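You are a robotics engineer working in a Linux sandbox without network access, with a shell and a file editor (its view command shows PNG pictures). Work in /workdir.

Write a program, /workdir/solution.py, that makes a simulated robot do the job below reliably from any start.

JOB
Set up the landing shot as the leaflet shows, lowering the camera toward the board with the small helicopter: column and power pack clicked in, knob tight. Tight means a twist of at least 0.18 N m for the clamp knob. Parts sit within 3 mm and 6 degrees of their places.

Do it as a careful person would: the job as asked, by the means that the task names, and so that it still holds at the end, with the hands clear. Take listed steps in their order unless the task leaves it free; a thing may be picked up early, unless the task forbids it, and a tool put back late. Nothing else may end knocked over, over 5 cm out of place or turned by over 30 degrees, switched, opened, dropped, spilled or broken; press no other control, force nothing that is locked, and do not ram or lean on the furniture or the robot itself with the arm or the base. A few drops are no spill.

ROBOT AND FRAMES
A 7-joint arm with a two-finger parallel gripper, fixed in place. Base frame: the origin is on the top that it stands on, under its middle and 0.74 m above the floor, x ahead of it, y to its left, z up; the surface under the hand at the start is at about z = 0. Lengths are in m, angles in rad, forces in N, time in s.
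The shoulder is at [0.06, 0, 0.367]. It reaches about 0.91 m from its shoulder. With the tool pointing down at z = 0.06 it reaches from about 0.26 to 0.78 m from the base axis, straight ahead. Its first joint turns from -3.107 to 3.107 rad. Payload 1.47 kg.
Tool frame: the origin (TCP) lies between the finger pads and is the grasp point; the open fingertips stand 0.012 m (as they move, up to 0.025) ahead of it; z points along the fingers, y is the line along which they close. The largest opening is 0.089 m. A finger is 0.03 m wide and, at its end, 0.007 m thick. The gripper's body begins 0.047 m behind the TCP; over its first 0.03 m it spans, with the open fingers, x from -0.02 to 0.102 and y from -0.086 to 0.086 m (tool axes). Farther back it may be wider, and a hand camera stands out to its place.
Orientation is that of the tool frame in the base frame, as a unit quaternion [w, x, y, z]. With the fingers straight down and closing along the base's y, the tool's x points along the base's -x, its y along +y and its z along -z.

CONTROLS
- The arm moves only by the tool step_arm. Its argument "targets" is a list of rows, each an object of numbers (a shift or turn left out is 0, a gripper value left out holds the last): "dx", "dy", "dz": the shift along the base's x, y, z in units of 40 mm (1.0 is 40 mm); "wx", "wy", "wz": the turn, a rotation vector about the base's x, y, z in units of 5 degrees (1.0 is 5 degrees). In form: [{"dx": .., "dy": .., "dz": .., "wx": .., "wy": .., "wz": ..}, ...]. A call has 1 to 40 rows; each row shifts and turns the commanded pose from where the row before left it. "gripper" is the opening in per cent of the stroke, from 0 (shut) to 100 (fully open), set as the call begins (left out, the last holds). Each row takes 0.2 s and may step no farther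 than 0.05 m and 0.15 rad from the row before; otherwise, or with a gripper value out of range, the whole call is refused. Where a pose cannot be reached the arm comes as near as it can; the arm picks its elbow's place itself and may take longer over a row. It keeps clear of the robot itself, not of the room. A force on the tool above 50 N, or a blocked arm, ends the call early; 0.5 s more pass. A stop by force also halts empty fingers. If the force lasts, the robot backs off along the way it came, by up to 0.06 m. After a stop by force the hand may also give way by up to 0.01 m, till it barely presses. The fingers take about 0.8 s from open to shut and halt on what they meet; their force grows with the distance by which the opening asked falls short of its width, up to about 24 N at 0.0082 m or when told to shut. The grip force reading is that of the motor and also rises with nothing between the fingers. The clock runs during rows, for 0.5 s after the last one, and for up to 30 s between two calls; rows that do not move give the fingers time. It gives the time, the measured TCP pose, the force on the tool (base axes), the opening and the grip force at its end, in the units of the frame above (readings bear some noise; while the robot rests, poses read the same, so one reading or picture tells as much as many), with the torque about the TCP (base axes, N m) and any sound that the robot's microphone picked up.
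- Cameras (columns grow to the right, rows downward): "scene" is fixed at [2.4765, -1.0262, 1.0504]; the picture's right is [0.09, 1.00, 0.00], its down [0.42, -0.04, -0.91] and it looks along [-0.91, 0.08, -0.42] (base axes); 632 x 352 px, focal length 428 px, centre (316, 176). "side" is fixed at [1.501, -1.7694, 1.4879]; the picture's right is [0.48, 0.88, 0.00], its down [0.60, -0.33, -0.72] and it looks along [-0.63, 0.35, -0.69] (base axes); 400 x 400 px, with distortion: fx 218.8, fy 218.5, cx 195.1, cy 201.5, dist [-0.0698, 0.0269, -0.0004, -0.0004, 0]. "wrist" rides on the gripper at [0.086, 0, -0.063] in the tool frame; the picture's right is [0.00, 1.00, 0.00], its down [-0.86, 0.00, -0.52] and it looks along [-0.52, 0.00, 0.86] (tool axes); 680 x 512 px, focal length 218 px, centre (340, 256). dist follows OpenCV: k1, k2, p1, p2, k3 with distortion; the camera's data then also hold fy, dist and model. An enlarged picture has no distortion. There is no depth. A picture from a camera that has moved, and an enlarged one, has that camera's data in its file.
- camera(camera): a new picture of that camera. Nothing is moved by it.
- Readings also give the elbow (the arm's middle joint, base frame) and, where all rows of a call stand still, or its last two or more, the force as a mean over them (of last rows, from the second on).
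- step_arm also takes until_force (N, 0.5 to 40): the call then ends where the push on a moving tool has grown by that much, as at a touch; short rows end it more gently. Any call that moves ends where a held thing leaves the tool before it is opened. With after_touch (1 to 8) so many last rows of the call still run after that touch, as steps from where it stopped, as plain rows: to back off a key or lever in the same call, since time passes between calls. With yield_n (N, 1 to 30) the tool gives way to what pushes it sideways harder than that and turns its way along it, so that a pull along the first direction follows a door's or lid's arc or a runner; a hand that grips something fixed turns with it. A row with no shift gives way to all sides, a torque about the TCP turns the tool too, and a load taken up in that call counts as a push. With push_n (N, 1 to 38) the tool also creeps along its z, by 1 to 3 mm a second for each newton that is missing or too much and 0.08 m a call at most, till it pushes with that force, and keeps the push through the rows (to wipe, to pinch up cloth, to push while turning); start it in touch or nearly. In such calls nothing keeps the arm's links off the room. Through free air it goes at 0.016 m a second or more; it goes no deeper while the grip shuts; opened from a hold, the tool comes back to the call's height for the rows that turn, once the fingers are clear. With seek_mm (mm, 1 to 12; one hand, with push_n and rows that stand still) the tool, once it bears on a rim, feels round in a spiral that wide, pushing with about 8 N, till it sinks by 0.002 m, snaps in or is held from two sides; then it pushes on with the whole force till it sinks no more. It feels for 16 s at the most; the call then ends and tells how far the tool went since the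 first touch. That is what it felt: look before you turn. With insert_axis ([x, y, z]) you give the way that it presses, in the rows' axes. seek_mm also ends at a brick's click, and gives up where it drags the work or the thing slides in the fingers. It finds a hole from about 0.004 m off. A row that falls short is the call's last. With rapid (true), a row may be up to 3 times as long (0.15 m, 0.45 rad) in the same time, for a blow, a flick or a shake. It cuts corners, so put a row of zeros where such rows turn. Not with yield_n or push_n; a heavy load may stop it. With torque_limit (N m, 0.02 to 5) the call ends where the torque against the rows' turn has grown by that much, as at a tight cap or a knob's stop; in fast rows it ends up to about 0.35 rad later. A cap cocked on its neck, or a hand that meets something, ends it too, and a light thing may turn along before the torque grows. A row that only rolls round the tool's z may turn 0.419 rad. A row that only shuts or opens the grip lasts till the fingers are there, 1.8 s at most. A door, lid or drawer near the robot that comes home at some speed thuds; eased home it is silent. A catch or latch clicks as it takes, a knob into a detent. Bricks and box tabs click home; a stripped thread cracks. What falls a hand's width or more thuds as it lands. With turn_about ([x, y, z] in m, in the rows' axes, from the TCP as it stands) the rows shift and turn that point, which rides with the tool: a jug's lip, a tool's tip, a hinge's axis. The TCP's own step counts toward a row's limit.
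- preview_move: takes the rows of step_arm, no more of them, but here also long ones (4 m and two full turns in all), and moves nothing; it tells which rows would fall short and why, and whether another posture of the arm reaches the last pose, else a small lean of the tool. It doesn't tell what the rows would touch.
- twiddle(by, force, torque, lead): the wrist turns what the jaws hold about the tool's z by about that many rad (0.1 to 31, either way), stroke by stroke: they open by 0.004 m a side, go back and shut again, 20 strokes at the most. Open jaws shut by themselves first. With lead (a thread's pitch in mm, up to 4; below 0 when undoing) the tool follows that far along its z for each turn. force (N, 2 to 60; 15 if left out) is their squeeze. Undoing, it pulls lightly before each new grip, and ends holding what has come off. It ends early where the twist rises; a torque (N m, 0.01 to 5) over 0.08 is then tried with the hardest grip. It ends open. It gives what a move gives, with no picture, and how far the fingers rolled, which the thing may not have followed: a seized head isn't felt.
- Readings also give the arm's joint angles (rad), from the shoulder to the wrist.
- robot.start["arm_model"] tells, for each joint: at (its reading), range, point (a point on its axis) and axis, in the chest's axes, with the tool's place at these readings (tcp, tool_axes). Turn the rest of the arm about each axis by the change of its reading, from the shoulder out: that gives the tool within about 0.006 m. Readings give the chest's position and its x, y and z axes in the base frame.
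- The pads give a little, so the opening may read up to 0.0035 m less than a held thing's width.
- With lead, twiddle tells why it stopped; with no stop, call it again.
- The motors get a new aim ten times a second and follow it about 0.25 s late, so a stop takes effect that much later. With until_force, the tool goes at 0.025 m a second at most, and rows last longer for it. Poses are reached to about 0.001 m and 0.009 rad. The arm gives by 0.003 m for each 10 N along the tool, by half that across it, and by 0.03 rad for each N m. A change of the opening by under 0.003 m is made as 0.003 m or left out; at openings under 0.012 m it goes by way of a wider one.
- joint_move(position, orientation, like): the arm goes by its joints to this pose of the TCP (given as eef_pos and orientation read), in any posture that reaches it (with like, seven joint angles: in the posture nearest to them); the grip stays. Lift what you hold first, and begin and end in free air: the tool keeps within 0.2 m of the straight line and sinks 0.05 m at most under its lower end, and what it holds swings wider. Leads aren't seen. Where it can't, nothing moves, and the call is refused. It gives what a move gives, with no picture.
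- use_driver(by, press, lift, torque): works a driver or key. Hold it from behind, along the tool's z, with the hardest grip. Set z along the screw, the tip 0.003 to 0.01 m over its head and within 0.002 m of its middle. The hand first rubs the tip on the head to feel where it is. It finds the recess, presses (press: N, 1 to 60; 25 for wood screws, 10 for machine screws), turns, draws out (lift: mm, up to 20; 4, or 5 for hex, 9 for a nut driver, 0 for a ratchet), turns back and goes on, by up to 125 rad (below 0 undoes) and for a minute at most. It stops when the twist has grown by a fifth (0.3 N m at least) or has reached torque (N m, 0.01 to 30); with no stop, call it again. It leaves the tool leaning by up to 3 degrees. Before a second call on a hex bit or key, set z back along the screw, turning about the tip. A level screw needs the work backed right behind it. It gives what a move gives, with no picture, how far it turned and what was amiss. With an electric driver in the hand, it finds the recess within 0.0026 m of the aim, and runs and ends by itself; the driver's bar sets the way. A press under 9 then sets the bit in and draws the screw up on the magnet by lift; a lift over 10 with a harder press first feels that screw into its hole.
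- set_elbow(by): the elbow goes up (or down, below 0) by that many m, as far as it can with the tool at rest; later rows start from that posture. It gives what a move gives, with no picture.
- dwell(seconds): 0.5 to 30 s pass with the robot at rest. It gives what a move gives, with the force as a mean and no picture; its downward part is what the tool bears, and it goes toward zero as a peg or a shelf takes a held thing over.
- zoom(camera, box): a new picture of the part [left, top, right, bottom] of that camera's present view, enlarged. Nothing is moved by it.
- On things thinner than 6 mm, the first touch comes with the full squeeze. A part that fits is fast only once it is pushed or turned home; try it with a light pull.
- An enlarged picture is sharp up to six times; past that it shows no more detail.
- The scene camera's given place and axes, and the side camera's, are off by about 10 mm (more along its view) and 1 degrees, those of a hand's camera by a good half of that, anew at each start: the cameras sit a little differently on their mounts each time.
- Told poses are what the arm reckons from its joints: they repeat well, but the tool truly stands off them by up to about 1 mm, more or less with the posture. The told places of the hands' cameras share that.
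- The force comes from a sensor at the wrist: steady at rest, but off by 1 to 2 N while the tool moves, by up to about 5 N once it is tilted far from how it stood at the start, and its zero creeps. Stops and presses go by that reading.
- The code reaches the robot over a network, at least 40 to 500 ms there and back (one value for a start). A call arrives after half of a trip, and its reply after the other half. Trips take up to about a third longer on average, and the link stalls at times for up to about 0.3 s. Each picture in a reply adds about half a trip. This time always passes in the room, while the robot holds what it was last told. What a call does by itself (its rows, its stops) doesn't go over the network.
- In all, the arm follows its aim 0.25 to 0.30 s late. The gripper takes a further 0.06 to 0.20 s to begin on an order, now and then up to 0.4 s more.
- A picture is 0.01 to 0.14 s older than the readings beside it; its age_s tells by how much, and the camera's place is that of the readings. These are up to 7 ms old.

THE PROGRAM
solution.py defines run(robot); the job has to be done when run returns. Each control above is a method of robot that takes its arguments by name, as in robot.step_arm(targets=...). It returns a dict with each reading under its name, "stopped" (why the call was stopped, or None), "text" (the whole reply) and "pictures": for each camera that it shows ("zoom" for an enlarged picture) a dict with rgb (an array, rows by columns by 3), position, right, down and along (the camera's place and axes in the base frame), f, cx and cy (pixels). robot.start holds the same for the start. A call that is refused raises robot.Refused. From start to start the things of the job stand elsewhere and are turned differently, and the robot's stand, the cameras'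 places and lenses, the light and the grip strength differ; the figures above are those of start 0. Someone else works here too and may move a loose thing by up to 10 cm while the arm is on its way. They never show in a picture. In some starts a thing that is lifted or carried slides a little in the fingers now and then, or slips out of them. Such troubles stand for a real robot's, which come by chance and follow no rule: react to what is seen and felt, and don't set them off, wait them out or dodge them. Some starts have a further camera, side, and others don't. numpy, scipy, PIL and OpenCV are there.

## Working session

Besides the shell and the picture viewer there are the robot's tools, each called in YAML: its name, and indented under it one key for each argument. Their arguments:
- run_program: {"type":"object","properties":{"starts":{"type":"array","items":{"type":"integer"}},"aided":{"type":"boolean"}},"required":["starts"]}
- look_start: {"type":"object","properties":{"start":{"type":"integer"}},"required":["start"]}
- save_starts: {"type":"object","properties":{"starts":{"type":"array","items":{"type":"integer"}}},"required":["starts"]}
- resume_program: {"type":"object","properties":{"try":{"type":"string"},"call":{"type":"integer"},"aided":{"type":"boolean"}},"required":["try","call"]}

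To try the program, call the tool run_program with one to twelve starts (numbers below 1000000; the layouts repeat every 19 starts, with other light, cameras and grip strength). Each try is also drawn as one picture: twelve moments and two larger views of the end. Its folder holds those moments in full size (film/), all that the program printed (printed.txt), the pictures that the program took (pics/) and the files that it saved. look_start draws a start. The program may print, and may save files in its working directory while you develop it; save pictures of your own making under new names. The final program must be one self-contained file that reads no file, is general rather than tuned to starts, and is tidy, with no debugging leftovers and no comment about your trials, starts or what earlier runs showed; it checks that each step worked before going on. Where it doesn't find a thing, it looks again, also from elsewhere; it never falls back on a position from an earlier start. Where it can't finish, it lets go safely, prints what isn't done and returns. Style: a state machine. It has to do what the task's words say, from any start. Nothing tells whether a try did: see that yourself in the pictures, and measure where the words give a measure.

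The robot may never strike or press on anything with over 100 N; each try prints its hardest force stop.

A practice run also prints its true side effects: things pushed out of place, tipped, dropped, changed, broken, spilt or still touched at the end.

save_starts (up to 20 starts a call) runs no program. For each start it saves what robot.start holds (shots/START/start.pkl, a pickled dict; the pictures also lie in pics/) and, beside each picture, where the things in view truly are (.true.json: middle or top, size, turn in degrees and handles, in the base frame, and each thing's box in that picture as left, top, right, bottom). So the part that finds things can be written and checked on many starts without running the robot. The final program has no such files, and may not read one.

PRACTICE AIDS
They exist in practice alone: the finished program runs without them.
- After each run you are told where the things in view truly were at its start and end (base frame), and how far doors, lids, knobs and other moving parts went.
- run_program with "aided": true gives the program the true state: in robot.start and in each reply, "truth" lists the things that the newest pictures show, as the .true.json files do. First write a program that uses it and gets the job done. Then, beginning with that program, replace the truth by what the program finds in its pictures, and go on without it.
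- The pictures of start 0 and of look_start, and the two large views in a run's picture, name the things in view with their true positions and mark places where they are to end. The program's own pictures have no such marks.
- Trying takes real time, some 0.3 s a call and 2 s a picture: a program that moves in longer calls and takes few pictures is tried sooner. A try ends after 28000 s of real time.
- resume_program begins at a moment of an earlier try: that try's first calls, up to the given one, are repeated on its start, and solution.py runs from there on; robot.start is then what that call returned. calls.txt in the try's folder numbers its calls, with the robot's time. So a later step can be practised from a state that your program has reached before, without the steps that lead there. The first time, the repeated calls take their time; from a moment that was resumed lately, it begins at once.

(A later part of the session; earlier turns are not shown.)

```bash
cd /workdir && cat src/30_vision.py src/40_detect.py
```

```text
# ------------------------------------------------------------------ vision
def sort_colours(rgb, tone):
    """The table's tone (taken from the picture where it shows enough), and masks of the colours judged by it."""
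    log = np.log(cv2.GaussianBlur(rgb.astype(np.float32), (0, 0), 0.8) + 6)
    tones = np.dstack([log[..., 0] - log[..., 1], log[..., 2] - log[..., 1], log[..., 1]])
    usual, spread = ((-0.33, -0.12, 5.), (0.19, 0.18, 0.8)) if tone is None else (tone, (0.07, 0.07, 0.5))
    green = (np.abs(tones - usual) < spread).all(2)
    tone = np.median(tones[green], axis=0) if green.mean() > 0.04 else np.array(usual)
    red, blue, light = np.moveaxis(tones - tone, 2, 0)
    grey = (red > 0.1) & (red < 0.44) & (blue > -0.08) & (blue < 0.28)
    yellow = (blue < -0.4) & (red + 0.5 * blue < 0.27)
    return tone, {'table': (np.abs(red + 0.05) < 0.14) & (np.abs(blue) < 0.14) & (light > -1.2),
                  'pale': grey & (light > -0.55), 'dark': grey & (light < -0.2) | (red < 0.44) & (light < -1.2),
                  'blue': (blue > 0.3) & (red < 0.15), 'red': (red > 0.65) & (blue > -0.22), 'yellow': yellow,
                  'sand': (red > 0.5) & (blue < -0.28) & ~yellow}


class View:
    """One picture of the hand camera, with the pose of the tool and of the camera in the tool."""

    def __init__(self, picture, tool, mount, width, tone=None):
        self.rgb, self.f, self.c = picture['rgb'], picture['f'], np.array([picture['cx'], picture['cy']]) - 0.5
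        self.tool, self.pose, self.hand = tool, tool @ mount, (hand_shape(width), tool)
        self.size = np.array(self.rgb.shape[1::-1])
        self.smooth = cv2.GaussianBlur(np.log(self.rgb.astype(np.float32) + 25), (0, 0), 0.9)
        self.tone, self.colours = sort_colours(self.rgb, tone)

    def pixels(self, local):
        return self.f * local[..., :2] / np.maximum(local[..., 2:], 1e-3) + self.c

    def project(self, points):
        return self.pixels(apply(inv(self.pose), points))

    def contains(self, uv, border=3):
        return ((uv > border) & (uv < self.size - 1 - border)).all(-1)

    def pixel_size(self, point):
        return apply(inv(self.pose), point)[2] / self.f

    def on_level(self, uv, z):
        """Where the rays through these pixels meet the level z."""
        uv = np.atleast_2d(uv)
        rays = np.column_stack([(uv - self.c) / self.f, np.ones(len(uv))]) @ self.pose[:3, :3].T
        return self.pose[:3, 3] + rays * ((z - self.pose[2, 3]) / np.minimum(rays[:, 2], -1e-6))[:, None]

    def outline(self, bodies, grow=0):
        """The pixels that the (shape, pose) bodies cover, each of their pieces taken as convex."""
        mask = np.zeros(self.rgb.shape[:2], np.uint8)
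        for shape, T in bodies:
            local = apply(inv(self.pose) @ T, shape.v)
            for piece in shape.pieces:
                front, back = local[piece][local[piece, 2] >= 0.01], local[piece][local[piece, 2] < 0.01]
                if len(front):
                    share = (front[:, None, 2:] - 0.01) / (front[:, None, 2:] - back[:, 2:])
                    cuts = (front[:, None] + share * (back - front[:, None])).reshape(-1, 3)
                    uv = np.clip(self.pixels(np.vstack([front, cuts])), -30000, 30000)
                    cv2.fillConvexPoly(mask, cv2.convexHull(np.round(uv).astype(np.int32)), 1)
        return cv2.dilate(mask, np.ones((2 * grow + 1,) * 2, np.uint8)) > 0

    def hidden(self, points, bodies):
        """Which points lie behind a face of one of the (shape, pose) bodies."""
        out = np.zeros(len(points), bool)
        if not len(points):
            return out
        to_camera = inv(self.pose)
        local = apply(to_camera, points)
        rays, seen = unit(local), self.pixels(local)
        for shape, T in bodies:
            tri = apply(to_camera @ T, shape.v)[shape.triangles]
            uv = self.pixels(tri)
            normal = np.cross(tri[:, 1] - tri[:, 0], tri[:, 2] - tri[:, 0])
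            depth = (normal * tri[:, 0]).sum(1)
            use = (depth < 0) & (uv.max(1) > seen.min(0)).all(1) & (uv.min(1) < seen.max(0)).all(1)
            if use.any():
                tri, normal, depth = tri[use], normal[use], depth[use]
                inside = np.ones((len(points), len(tri)), bool)
                for k in range(3):
                    inside &= rays @ np.cross(tri[:, k], tri[:, k - 1]).T >= 0
                i, j = np.nonzero(inside)
                reach = depth[j] / np.minimum((rays[i] * normal[j]).sum(1), -1e-15)
                out[i[reach < norm(local[i]) - 0.0008]] = True
        return out

    def visible_edges(self, shape, T, others=()):
        """Indices of the edge samples that show as outline or crease."""
        eye = unit(apply(inv(T), self.pose[:3, 3]) - shape.points)
        f1, f2 = (shape.n1 * eye).sum(1) > 0, (shape.n2 * eye).sum(1) > 0
        local = apply(inv(self.pose) @ T, shape.points)
        use = ((f1 != f2) | (shape.sharp & f1)) & (local[:, 2] > 0.02) & self.contains(self.pixels(local))
        idx = np.nonzero(use & (np.abs((shape.along * eye).sum(1)) < 0.97))[0]
        return idx[~self.hidden(apply(T, shape.points[idx]), [(shape, T), self.hand, *others])]

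    def edge_matches(self, shape, T, idx, reach):
        """For each sample its normal, and the three strongest edges across it: their places and weights."""
        uv = self.project(apply(T, shape.points[idx]))
        tangent = unit(self.project(apply(T, shape.points[idx] + 1e-4 * shape.along[idx])) - uv)
        normal = tangent[:, ::-1] * [1, -1]
        colour = 0
        for side in (-2, 0, 2):
            grid = (uv + side * tangent)[:, None] + np.arange(-reach - 1, reach + 2)[:, None] * normal[:, None]
            colour = colour + cv2.remap(self.smooth, grid.astype(np.float32), None, cv2.INTER_LINEAR,
                                        borderMode=cv2.BORDER_REPLICATE)
        change = (colour[:, 2:] - colour[:, :-2]) / 6
        grey = change.mean(2, keepdims=True)
        g = np.sqrt(grey[..., 0] ** 2 + 3 * ((change - grey) ** 2).mean(2))
        left, mid, right = g[:, :-2], g[:, 1:-1], g[:, 2:]
        peak = np.where((mid >= left) & (mid > right), mid, 0)
        fine = np.arange(1 - reach, reach) + 0.5 * (left - right) / np.minimum(left - 2 * mid + right, -1e-9)
        best = np.argsort(-peak, 1)[:, :3]
        strength = np.take_along_axis(peak, best, 1)
        offset = np.where(strength > 0, np.take_along_axis(fine, best, 1), 1e3)
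        return normal, (uv * normal).sum(1, keepdims=True) + offset, strength ** 2 / (strength ** 2 + 0.025 ** 2)


def fit(shape, guess, views, sigma, slack, others=(), pivot=None, blur=0.0002):
    """Move a shape from its guessed pose onto the edges in the views.

    sigma is the prior spread of the three shifts and turns about the pivot frame (by default the
    shape's middle, with the base's axes), slack how far off an edge may be at first and blur how
    true the shape is. Gives the pose and the share of the shape's edges that were found.
    """
    if pivot is None:
        pivot = shift(*apply(guess, shape.middle))
    rest, x, sigma = inv(pivot) @ guess, np.zeros(6), np.maximum(sigma, 1e-6)
    support, T = 0., guess
    sizes = [max(view.pixel_size(apply(guess, shape.middle)), 1e-5) for view in views]
    for stage in np.geomspace(slack, min(slack, 4 * blur), 5):
        J, D, W, S = [], [], [], []
        nudged = np.array([pivot @ twist(x + step) @ rest for step in np.vstack([np.zeros(6), 1e-5 * np.eye(6)])])
        for view, size in zip(views, sizes):
            idx = view.visible_edges(shape, T, others)
            if len(idx):
                reach = int(np.clip(stage / size, 4, 60))
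                normal, places, weights = view.edge_matches(shape, T, idx, reach)
                across = (view.project(apply(nudged, shape.points[idx])) * normal).sum(2)
                J.append((across[1:] - across[0]).T / 1e-5)
                D.append(places - across[0][:, None])
                W.append(weights)
                S.append(np.tile([reach / 2, max(0.8, reach / 6, blur / size)], (len(idx), 1)))
        if sum(map(len, J)) < 12:
            return guess, 0.
        J, D, W, S = map(np.vstack, (J, D, W, S))
        step = np.zeros(6)
        for mix in np.linspace(0, 1, 8):
            spread = S[:, :1] ** (1 - mix) * S[:, 1:] ** mix
            d = D - (J @ step)[:, None]
            near = W * np.exp(-0.5 * (d / spread) ** 2)
            w = near / (near.sum(1, keepdims=True) + 0.1) * W / (3 * S[:, 1:]) ** 2
            H = J.T @ (J * w.sum(1, keepdims=True)) + np.diag(sigma ** -2.)
            step += np.linalg.solve(H, J.T @ (w * d).sum(1) - (x + step) / sigma ** 2)
        x += step
        T = pivot @ twist(x) @ rest
        support = (W * np.exp(-0.25 * (d / spread) ** 2)).max(1).mean()
    return T, float(support)


def best_fit(fits):
    return max(fits, key=lambda found: found[1], default=(None, 0.))


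def on_table(spread, yaw_spread):
    """The prior of a thing that can slide and turn, but not rise or tilt."""
    return np.array([spread, spread, 0.0003, 0.001, 0.001, yaw_spread])


def calibrate(views, seen, board):
    """The camera's pose in the tool, the board's pose and how far the views of the board disagree with both."""
    corners = BOARD.v[:16]
    wanted = [apply(inv(view.pose) @ T, corners) for view, T in zip(views, seen)]

    def poses(x):
        return CAMERA_IN_TOOL @ twist(x[:6]), flat(*board[:2, 3] + x[6:8], yaw_of(board) + x[8])

    def misses(x):
        mount, T = poses(x)
        gaps = [apply(inv(view.tool @ mount) @ T, corners) - want for view, want in zip(views, wanted)]
        return np.r_[np.ravel(gaps), 0.02 * x[:6]]

    best = least_squares(misses, np.zeros(9), x_scale=0.01)
    return *poses(best.x), np.sqrt(np.mean(best.fun ** 2))


# ---------------------------------------------------------- finding things
def patches(mask):
    """The pixels (column, row) of each connected patch of a mask, the largest first."""
    _, labels, stats, _ = cv2.connectedComponentsWithStats(mask.astype(np.uint8))
    for label in 1 + np.argsort(-stats[1:, cv2.CC_STAT_AREA]):
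        if stats[label, cv2.CC_STAT_AREA] >= 16:
            yield np.argwhere(labels == label)[:, ::-1]


def thinned(mask, size):
    return cv2.morphologyEx(mask.astype(np.uint8), cv2.MORPH_OPEN, np.ones((size, size), np.uint8)) > 0


def sweep(shape, stance, arc, view, spot, reach, others=(), colour=None, step=0.003, keep=3):
    """Slide a shape in a stance about a spot and turn it through an arc; gives the distinct poses in
    which its edges best meet those in the view, and among them those next to its colour."""
    scale = min(1., 1.6 * view.pixel_size(spot) / step)
    small = cv2.resize(view.smooth, None, fx=scale, fy=scale, interpolation=cv2.INTER_AREA)
    small = 2 * small - small.mean(2, keepdims=True)
    across, down = (cv2.Sobel(small, cv2.CV_32F, *order) / 8 for order in ((1, 0), (0, 1)))
    total = (across ** 2 + down ** 2).mean(2) + 0.03 ** 2
    maps = np.array([(((np.cos(a) * across + np.sin(a) * down) ** 2).mean(2) / total) ** 2
                     for a in np.arange(8) * np.pi / 8])
    if colour is not None:
        near = cv2.resize(view.colours[colour].astype(np.float32), small.shape[1::-1], interpolation=cv2.INTER_AREA)
        maps *= 0.35 + 0.65 * cv2.dilate(near, np.ones((3, 3), np.uint8))
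    maps = np.pad(maps, ((0, 0), (1, 1), (1, 1)))
    line = np.arange(-round(reach / step), round(reach / step) + 1) * step
    slides, found = np.array(list(itertools.product(line, line))), []
    for yaw in np.linspace(0, arc, max(1, round(arc * shape.radius / (1.5 * step))), endpoint=False):
        T = flat(*spot[:2], yaw, spot[2]) @ stance
        idx = view.visible_edges(shape, T, others)
        idx = idx[::1 + len(idx) // 130]
        if len(idx) > 15:
            points = apply(T, shape.points[idx])
            uv = view.project(points)
            tangent = view.project(points + 1e-4 * shape.along[idx] @ T[:3, :3].T) - uv
            bins = np.round(np.arctan2(-tangent[:, 0], tangent[:, 1]) * 8 / np.pi).astype(int) % 8
            rates = np.stack([view.project(points + 0.01 * axis) - uv for axis in np.eye(3)[:2]], 1) / 0.01
            cells = np.clip(scale * (uv[:, None] + slides @ rates + 0.5) + 1, 0, np.array(small.shape[1::-1]) + 1)
            score = maps[bins[:, None], cells[..., 1].astype(int), cells[..., 0].astype(int)].mean(0)
            found.append((score.max(), shift(*slides[score.argmax()], 0) @ T))
    best = []
    for _, T in sorted(found, key=lambda entry: -entry[0]):
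        if len(best) < keep and all(norm(rotation_between(T, other)) > 0.4 for other in best):
            best.append(T)
    return best


def find_board(view):
    """The middle of the largest sand-coloured patch within reach, and the board's pose if it shows well."""
    for pixels in itertools.islice(patches(thinned(view.colours['sand'], 3)), 4):
        (x, y), (a, b), _ = cv2.minAreaRect(view.on_level(pixels, FLOOR / 1000)[:, :2].astype(np.float32))
        if np.hypot(x, y) < 1 and 0.08 < min(a, b) and max(a, b) < 0.45:
            spot = np.array([x, y, 0.])
            return spot, place_board(view, spot)
    return None, None


def place_board(view, spot):
    """The board's pose as it appears in a view, or None."""
    pose, support = best_fit(fit(BOARD, T, [view], np.array([0.02] * 3 + [0.03] * 3), 0.015)
                             for T in sweep(BOARD, np.eye(4), 2 * np.pi, view, spot, 0.05, step=0.008))
    return pose if support > 0.62 else None


def fit_leaflet(view, board):
    """Poses that the leaflet may have behind the board, each with the share of its edges found."""
    behind = apply(board, (0, 0.25, 0))
    guesses = sweep(LEAFLET, flat(0, 0, yaw_of(board) - 0.5), 1., view, behind, 0.16, colour='pale', step=0.008)
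    return [fit(LEAFLET, T, [view], on_table(0.02, 0.1), 0.02, blur=0.001) for T in guesses]


def label_contrast(view, T):
    """How much darker the place of the power pack's label is than the plain strip under it."""
    if apply(inv(T), view.pose[:3, 3])[1] > -0.04:
        return 0.
    shades = []
    for low in (14, 4):
        uv = view.project(apply(T, np.array(patch((-10, 10), (-10, -10), (low, low + 8))) / 1000))
        shade = cv2.remap(view.smooth[..., 0], uv[None].astype(np.float32), None, cv2.INTER_LINEAR)
        shades.append(np.percentile(shade, 90) - shade.mean())
    return float(np.clip(4 * (shades[0] - shades[1]), -0.3, 0.3))


def markings(part, T, views):
    """What the power pack's label adds to the rating of a pose, or the knob's countersink, whose edges are faint."""
    if part is PACK:
        return np.clip(sum(label_contrast(view, T @ twin) for twin in part.twins for view in views), -0.3, 0.3)
    return 0.12 * (part is KNOB) * np.mean([apply(inv(T), view.pose[:3, 3])[2] < 0 for view in views])


def likeness(part, T, view, others):
    """How well a part is in sight, and the pixels of its colour fill its outline and end at it, from 0 to 1."""
    points = apply(T, part.spheres[:, :3])
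    in_sight = view.contains(view.project(points)) & ~view.hidden(points, [view.hand, *others])
    rim = max(2, int(0.004 / view.pixel_size(T[:3, 3])))
    inside, masked = view.outline([(part.shape, T)]), view.outline([view.hand], 2)
    around = view.outline([(part.shape, T)], rim) & ~inside & ~masked & ~view.outline(others, rim // 2)
    inside &= ~masked
    if inside.sum() < 20:
        return 0.
    own = view.colours[part.colour]
    return (min(1., in_sight.mean() / 0.7) * min(1., own[inside].mean() / 0.35)
            * (1 - own[around].sum() / max(around.sum(), 1)))


def rating(part, T, support, views, others):
    """How well a pose of a part with this share of its edges found agrees with the views, from 0 to about 1."""
    return support * np.mean([likeness(part, T, view, others) for view in views]) + markings(part, T, views)


def locate(part, views, scene, spot, reach, stances, may_lean, expected=()):
    """The likeliest pose of a part that rests near a spot in one of these stances, rather in the first, upright
    or in an expected pose, and its rating. It may also lean from them, as when it has fallen on something."""
    best, others, play = (None, 0.), scene.bodies(part), part.shape.radius / 4
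    for (k, stance), view in itertools.product(enumerate(stances), views[:2]):
        level = abs(stance[2, 2]) > 0.999
        resting = on_table(0.005, 0.2) + (0 if level else np.array([0, 0, 0.0005, 0.01, 0.01, 0]))
        priors = [(resting, 0.005, 0.04 * (k == 0 or stance[2, 2] > 0.999))]
        priors += [(np.repeat([play, 0.25], 3), play, -0.04)] * may_lean
        arc = 2 * np.pi / (part.folds if level else 1)
        guesses = sweep(part.shape, stance, arc, view, spot, reach, others, part.colour, keep=4 // len(views[:2]))
        for guess, (sigma, slack, bonus) in itertools.product([*guesses, *expected], priors):
            T, support = fit(part.shape, guess, views, sigma, slack, others)
            bonus += (support - 0.4) * (support > 0.55 and any(part.is_near(T, pose) for pose in expected))
            corners = apply(T, part.hull)
            sunk = max(0, (scene.ground_under(corners) - corners)[:, 2].max() - 0.0015)
            rated = rating(part, T, support, views, others) + bonus - 20 * sunk
            if rated > best[1]:
                best = (T, rated)
    return best


def has_left(part, T, view, others):
    """Whether a view shows mostly bare ground and few of a part's edges where it is thought to be."""
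    inside = view.outline([(part.shape, T)])
    shown = inside & ~view.outline([view.hand] + [body for body in others if body[0] is not BOARD], 2)
    if not view.contains(view.project(apply(T, part.shape.v))).all() or shown.sum() < max(40, 0.7 * inside.sum()):
        return False
    return ((view.colours['table'] | view.colours['sand'])[shown].mean() > 0.6
            and fit(part.shape, T, [view], on_table(0.002, 0.03), 0.003, others)[1] < 0.45)


def strangers(view, bodies, colour):
    """Spots where a patch of this colour lies on the table or the board, and none of the bodies accounts for it."""
    bodies = [(BOARD_TRIM if shape is BOARD else shape, T) for shape, T in bodies
              if shape is not BOARD or colour in ('pale', 'dark')]
    known = view.outline([view.hand], 4) | view.outline(bodies, 2)
    ground = view.colours['table'] | view.colours['sand']
    for pixels in patches(thinned(view.colours[colour] & ~known, 3)):
        spots = view.on_level(pixels, 0.02)
        (left, top), (right, bottom) = np.maximum(pixels.min(0) - 14, 0), pixels.max(0) + 14
        if (0.018 < norm(np.ptp(spots, axis=0)) < 0.3 and norm(spots.mean(0)) < 1.05
                and ground[top:bottom, left:right].mean() > 0.25):
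            yield spots.mean(0) * [1, 1, 0]
```

```bash
cd /workdir && cat src/50_motion.py
```

```text
# -------------------------------------------------------------- kinematics
class Kinematics:
    """Forward and inverse kinematics for many poses at once, from the robot's own arm model."""

    def __init__(self, start):
        model, chest = start['arm_model'], np.array(start['chest position'])
        self.at = np.array(model['at'])
        self.lo, self.hi = np.array(model['range']).T
        self.point, self.axis = np.array(model['point']) + chest, unit(np.array(model['axis']))
        self.tool = frame(Rot.from_matrix(np.array(model['tool_axes']).T).as_matrix(), model['tcp'] + chest)
        self.cross = np.cross(np.eye(3), self.axis[:, None])
        self.bends = np.linspace(3.1, 0.42, 60)
        span = self.forward(np.outer(self.bends, np.eye(7)[3]))[1][:, 4] - self.point[1]
        self.spans, self.leans = norm(span), np.arctan2(span[:, 0], span[:, 2])

    def forward(self, q):
        """Tool poses, points on the joints' axes and those axes for rows of joint angles."""
        d = np.atleast_2d(q) - self.at
        R, t = np.broadcast_to(np.eye(3), (len(d), 3, 3)), np.zeros((len(d), 3))
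        points, axes = np.empty((2, len(d), 7, 3))
        sin, versine = np.sin(d)[..., None, None], 1 - np.cos(d)[..., None, None]
        for j, K in enumerate(self.cross):
            points[:, j], axes[:, j] = R @ self.point[j] + t, R @ self.axis[j]
            R = R @ (np.eye(3) + sin[:, j] * K + versine[:, j] * (K @ K))
            t = points[:, j] - R @ self.point[j]
        T = np.tile(np.eye(4), (len(d), 1, 1))
        T[:, :3, :3], T[:, :3, 3] = R, t
        return T @ self.tool, points, axes

    def inverse(self, goals, q, rounds=20, margin=0.06):
        """Damped least squares from the seeds q; gives the angles and which rows reached their goal."""
        lo, hi = self.lo + margin, self.hi - margin
        q = np.clip(np.atleast_2d(q), lo, hi)
        goals, live = np.broadcast_to(goals, (len(q), 4, 4)), np.arange(len(q))
        for _ in range(rounds):
            T, points, axes = self.forward(q[live])
            spin = Rot.from_matrix(goals[live, :3, :3] @ T[:, :3, :3].transpose(0, 2, 1)).as_rotvec()
            miss = np.hstack([goals[live, :3, 3] - T[:, :3, 3], 0.3 * spin])
            J = np.concatenate([np.cross(axes, T[:, None, :3, 3] - points), 0.3 * axes], 2).transpose(0, 2, 1)
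            off = norm(miss) > 2e-4
            live, miss, J = live[off], miss[off], J[off]
            if not len(live):
                break
            size = norm(miss)[:, None]
            miss, damping = miss * np.minimum(1, 0.12 / size), (1e-5 + 0.02 * np.minimum(size, 0.1))[..., None]
            for _ in range(2):
                Jt = J.transpose(0, 2, 1)
                dq = (Jt @ np.linalg.solve(J @ Jt + damping * np.eye(6), miss[..., None]))[..., 0]
                J = J * ~(((q[live] <= lo) & (dq < 0)) | ((q[live] >= hi) & (dq > 0)))[:, None]
            q[live] = np.clip(q[live] + dq, lo, hi)
        return q, ~np.isin(np.arange(len(q)), live)

    def seeds(self, goals):
        """For each goal, rough postures with the elbow up or to a side and the wrist either way."""
        out = []
        span = apply(goals, (0, 0, -0.247)) - self.point[1]
        reach = np.hypot(span[:, 0], span[:, 1])
        span[:, :2] *= (1 - 0.04 / np.maximum(reach, 0.08))[:, None]
        for swing in (0, 0.7, -0.7):
            q = np.zeros((len(goals), 7))
            q[:, 2], q[:, 3] = swing, np.interp(norm(span), self.spans, self.bends)
            q[:, 1] = np.arctan2(norm(span[:, :2]), span[:, 2]) - np.interp(norm(span), self.spans, self.leans)
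            wrist = self.forward(q)[1][:, 4] - self.point[1]
            q[:, 0] = np.arctan2(span[:, 1], span[:, 0]) - np.arctan2(wrist[:, 1], wrist[:, 0])
            M = self.forward(q)[0][:, :3, :3].transpose(0, 2, 1) @ goals[:, :3, :3]
            for way in (1, -1):
                q[:, 4] = np.arctan2(-way * M[:, 1, 2], -way * M[:, 0, 2])
                q[:, 5] = way * np.arccos(np.clip(M[:, 2, 2], -1, 1))
                q[:, 6] = np.arctan2(-way * M[:, 2, 1], way * M[:, 2, 0])
                out.append(q.copy())
        return np.stack(out, 1)

    def strain(self, q):
        """How awkward postures are: near the joints' ends, stretched out or with the elbow swung aside."""
        room = np.minimum(q - self.lo, self.hi - q)
        return ((np.maximum(0, 1 - room / 0.45) ** 2).sum(-1) + np.maximum(0, 1.1 - q[..., 3])
                + 0.15 * np.abs(q[..., 2]) + 0.05 * np.abs(q[..., 4]) + 0.3 * (q[..., 5] < 0.25))


# ---------------------------------------------------------------- planning
def clearance(spheres, boxes):
    """The least gap between each set of spheres (..., n, 4) and the boxes, up to 0.05."""
    points, radii = spheres[..., :3].reshape(-1, 3), spheres[..., 3].ravel()
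    gap = np.full(len(points), 0.05)
    for T, half, rounded in boxes:
        span = np.abs(T[:3, :3]) @ half + 0.05
        near = np.nonzero(np.abs(points[:, 0] - T[0, 3]) - radii < span[0])[0]
        near = near[(np.abs(points[near, 1:] - T[1:3, 3]) - radii[near, None] < span[1:]).all(1)]
        if len(near):
            local = np.abs((points[near] - T[:3, 3]) @ T[:3, :3])
            out = np.column_stack([norm(local[:, :2]) - half[0], local[:, 2] - half[2]]) if rounded else local - half
            gap[near] = np.minimum(gap[near], norm(np.maximum(out, 0)) + np.minimum(out.max(1), 0) - radii[near])
    return gap.reshape(spheres.shape[:-1]).min(-1)


def lowest(T, spheres):
    """The height of the lowest point of spheres that ride on one pose or on each of a stack of poses."""
    return (T[..., 2, :3] @ spheres[:, :3].T - spheres[:, 3]).min(-1) + T[..., 2, 3]


def placed(T, boxes):
    return [(T @ pose, half, rounded) for pose, half, rounded in boxes]


def carried(T, spheres):
    """Spheres (n, 4) carried by one pose or by each of a stack of poses."""
    centres = apply(T, spheres[:, :3])
    return np.concatenate([centres, np.broadcast_to(spheres[:, 3:], centres.shape[:-1] + (1,))], -1)


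class Planner:
    """Finds clear postures and clear ways between them."""

    def __init__(self, start):
        self.kin = Kinematics(start)
        self.random = np.random.default_rng(0)

    def gaps(self, q, boxes, load=None):
        """For rows of joint angles, the least gap of the arm's links and of the spheres riding on the tool."""
        T, points, axes = self.kin.forward(q)
        shoulder, elbow, wrist, flange = points[:, 1], points[:, 3], points[:, 4], T[:, :3, 3] - 0.247 * T[:, :3, 2]
        links = [(wrist - s * axes[:, 4], r) for s, r in ((0, 0.062), (0.07, 0.068), (0.15, 0.066), (0.23, 0.066))]
        links += [(wrist + s * axes[:, 5], 0.052) for s in (-0.04, 0.04)]
        links += [((wrist + flange) / 2, 0.056), (elbow, 0.1), (elbow / 2 + (wrist - 0.23 * axes[:, 4]) / 2, 0.075)]
        spheres = np.stack([np.column_stack([centre, np.full(len(T), r)]) for centre, r in links], 1)
        gap = np.minimum(clearance(spheres, boxes), (spheres[..., 2] - spheres[..., 3]).min(1))
        if load is not None:
            spheres = carried(T, load)
            gap = np.minimum(gap, clearance(spheres, boxes))
            for share in (0.3, 0.65, 1):
                upper_arm = shoulder + share * (elbow - shoulder)
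                gap = np.minimum(gap, (norm(spheres[..., :3] - upper_arm[:, None]) - spheres[..., 3]).min(1) - 0.085)
        return gap

    def postures(self, tracks, boxes, near=None):
        """For each track of tool poses (n, k, 4, 4), the best posture at its first pose from which the
        arm follows all of it with its links clear, and that posture's cost (infinite without one)."""
        seeds = self.kin.seeds(tracks[:, -1])
        if near is not None:
            seeds = np.concatenate([seeds, np.broadcast_to(near, (len(seeds), 1, 7))], 1)
        n, m = seeds.shape[:2]
        q, cost, live = seeds.reshape(-1, 7), np.zeros(n * m), np.arange(n * m)
        for k in reversed(range(tracks.shape[1])):
            if len(live):
                new, good = self.kin.inverse(tracks[live // m, k], q[live])
                if k < tracks.shape[1] - 1:
                    good &= np.abs(new - q[live]).max(1) < 0.9
                gap = self.gaps(new, boxes)
                cost[live] = np.maximum(cost[live], self.kin.strain(new) + np.maximum(0, 1 - gap / 0.04))
                q[live] = new
                live = live[good & (gap > 0.005)]
        if near is not None:
            cost += 0.04 * np.abs(q - near).sum(1)
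        cost = np.where(np.isin(np.arange(n * m), live), cost, np.inf).reshape(n, m)
        best = cost.argmin(1)
        return q.reshape(n, m, 7)[np.arange(n), best], cost.min(1)

    def route(self, start, goal, boxes, load, floor, low):
        """Joint waypoints from start to goal that keep the load above a floor (and if it can be, low),
        and everything well clear."""
        for headroom, margin in [(0.045, 0.03), (0.1, 0.03), (1, 0.035), (1, 0.022), (1, 0.012)][0 if low else 2:]:
            way = self.search(start, goal, boxes, load, floor, headroom, margin)
            if way is not None:
                return way
        raise Trouble('no clear way for the arm')

    def search(self, start, goal, boxes, load, floor, headroom, margin):
        """Grow trees from both ends till they meet, clear by a margin that narrows only close to the ends."""
        ends = np.array([start, goal])
        room = np.minimum(self.gaps(ends, boxes, load) - 0.003, margin)
        heights = lowest(self.kin.forward(ends)[0], load)
        floor, ceiling = min(floor, *heights) - 0.01, max(heights) + headroom
        weights = np.array([1, 1, 0.7, 0.7, 0.4, 0.4, 0.2])

        def clear_share(a, b):
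            q = np.linspace(a, b, int(norm((b - a) * weights) / 0.025) + 2)
            away = norm((q[:, None] - ends) * weights)
            height = lowest(self.kin.forward(q)[0], load)
            clear = self.gaps(q, boxes, load) > np.minimum((room + 0.06 * away).min(1), margin)
            clear &= (floor < height) & (height < ceiling)
            return 1 if clear.all() else (clear.argmin() - 1) / len(q)

        if clear_share(start, goal) == 1:
            return [goal]
        trees = [[(start, None)], [(goal, None)]]
        first = [(q, height + rise) for rise in (0.035, 0.08, 0.16, 0.26) for q, height in zip(ends, heights)]
        for attempt in range(400):
            if first:
                q, height = first.pop(0)
            else:
                q = start + self.random.uniform(-0.1, 1.1) * (goal - start)
                q += self.random.normal(size=7) * min(0.1 + 0.01 * attempt, 0.8)
                height = self.random.uniform(floor + 0.01, min(ceiling, max(heights) + 0.25))
            T = self.kin.forward(q)[0][0]
            aim, links = self.kin.inverse(shift(0, 0, height - lowest(T, load)) @ T, q)[0][0], []
            for tree in trees:
                nearest = sorted(tree, key=lambda node: norm((node[0] - aim) * weights))[:2]
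                share, parent = max(((clear_share(node[0], aim), node) for node in nearest), key=lambda way: way[0])
                if share == 1:
                    tree.append((aim, parent))
                    links.append(parent)
                elif share > 0.1 and attempt > 30:
                    tree.append((parent[0] + 0.7 * share * (aim - parent[0]), parent))
            if len(links) == 2:
                way = self.ancestry(links[0])[::-1] + [aim] + self.ancestry(links[1])
                short = [0]
                while short[-1] < len(way) - 1:
                    here = short[-1]
                    ahead = range(len(way) - 1, here + 1, -1)
                    short.append(next((k for k in ahead if clear_share(way[here], way[k]) == 1), here + 1))
                return [way[k] for k in short[1:]]
        return None

    @staticmethod
    def ancestry(node):
        return [node[0]] + (Planner.ancestry(node[1]) if node[1] is not None else [])


# --------------------------------------------------------------- the robot
ROW_KEYS, ROW_UNITS = ('dx', 'dy', 'dz', 'wx', 'wy', 'wz'), np.repeat([0.04, np.radians(5)], 3)


class Arm:
    """The robot's controls in terms of poses, and its latest readings."""

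    def __init__(self, robot):
        self.robot, self.mount, self.tone, self.clicks = robot, CAMERA_IN_TOOL, None, 0
        self.focal = None
        self.read(robot.start)

    def read(self, reply):
        w, x, y, z = reply['orientation']
        self.pose = frame(Rot.from_quat([x, y, z, w]).as_matrix(), reply['eef_pos'])
        self.q, self.width = np.array(reply['joint angles']), reply['width']
        self.force = np.array(reply.get('mean force', reply['contact_force']))
        self.stopped = reply['stopped']
        self.clicks += 'snap' in str(reply.get('heard'))
        self.aim = self.pose

    def call(self, control, **arguments):
        try:
            return getattr(self.robot, control)(**arguments)
        except self.robot.Refused as refusal:
            raise Refusal(str(refusal))

    @staticmethod
    def rows(move, spin, step):
        count = int(max(1, np.ceil(norm(move) / step), np.ceil(norm(spin) / 0.1)))
        return [dict(zip(ROW_KEYS, (np.r_[move, spin] / ROW_UNITS / count).tolist()))] * count

    def step(self, rows, **options):
        """Run rows, and keep track of the commanded pose, about which the tool's own scatters."""
        for first in range(0, len(rows), 40):
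            aim, some = self.aim, rows[first:first + 40]
            self.read(self.call('step_arm', targets=some, **options))
            if self.stopped:
                return False
            total = np.array([sum(row.get(key, 0) for row in some) for key in ROW_KEYS]) * ROW_UNITS
            aim = frame(turn(*total[3:]) @ aim[:3, :3], aim[:3, 3] + total[:3])
            miss = np.r_[self.pose[:3, 3] - aim[:3, 3], rotation_between(aim, self.pose)]
            if norm(miss[:3]) < 0.005 and 'push_n' not in options:
                miss *= 0.25 * total.any()
                self.aim = frame(turn(*miss[3:]) @ aim[:3, :3], aim[:3, 3] + miss[:3])
        return True

    def move_by(self, move, spin=(0, 0, 0), step=0.02, **options):
        """A straight move; tells whether it ran to its end."""
        return self.step(self.rows(move, spin, step), **options)

    def move_to(self, T, step=0.02, **options):
        return self.move_by(T[:3, 3] - self.aim[:3, 3], rotation_between(self.aim, T), step, **options)

    def go_to(self, T, step=0.02, **options):
        """A straight move through what should be free air."""
        if not self.move_to(T, step, **options):
            raise Trouble(f'the arm was stopped: {self.stopped}')

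    def can_move_to(self, T):
        rows = self.rows(T[:3, 3] - self.pose[:3, 3], rotation_between(self.pose, T), 0.02)
        return 'fall short' not in self.call('preview_move', targets=rows[:40])['text']

    def swing_to(self, T, q):
        x, y, z, w = Rot.from_matrix(T[:3, :3]).as_quat().tolist()
        self.read(self.call('joint_move', position=T[:3, 3].tolist(), orientation=[w, x, y, z], like=q.tolist()))
        if self.stopped:
            raise Trouble(f'the arm was stopped: {self.stopped}')
        self.aim = T

    def set_opening(self, width):
        if width == 0 or abs(width - self.width) > 0.002:
            self.step([{}], gripper=float(np.clip(100 * width / STROKE, 0, 100)))

    def rest(self):
        """Stand still for a moment; gives the mean force."""
        self.step([{}] * 3)
        return self.force

    def look(self, points=None, border=0.008):
        """A picture of the hand camera; with points, enlarged to them and a border round them."""
        if points is not None:
            local = apply(inv(self.pose @ self.mount), points)
            depth = np.maximum(local[:, 2:], 0.02)
            uv = self.focal * local[:, :2] / depth + (340, 256)
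            low, high = (uv - self.focal * border / depth).min(0), (uv + self.focal * border / depth).max(0)
            half = max(57, *((high - low) / 2 * (1, 4 / 3))) * np.array([1, 0.753])
            if half[0] < 310:
                middle = np.clip((low + high) / 2, half, (680, 512) - half)
                reply = self.call('zoom', camera='wrist', box=np.r_[middle - half, middle + half].astype(int).tolist())
                return View(reply['pictures']['zoom'], self.pose, self.mount, self.width, self.tone)
        view = View(self.call('camera', camera='wrist')['pictures']['wrist'], self.pose, self.mount, self.width)
        self.focal, self.tone = view.f, view.tone
        return view
```

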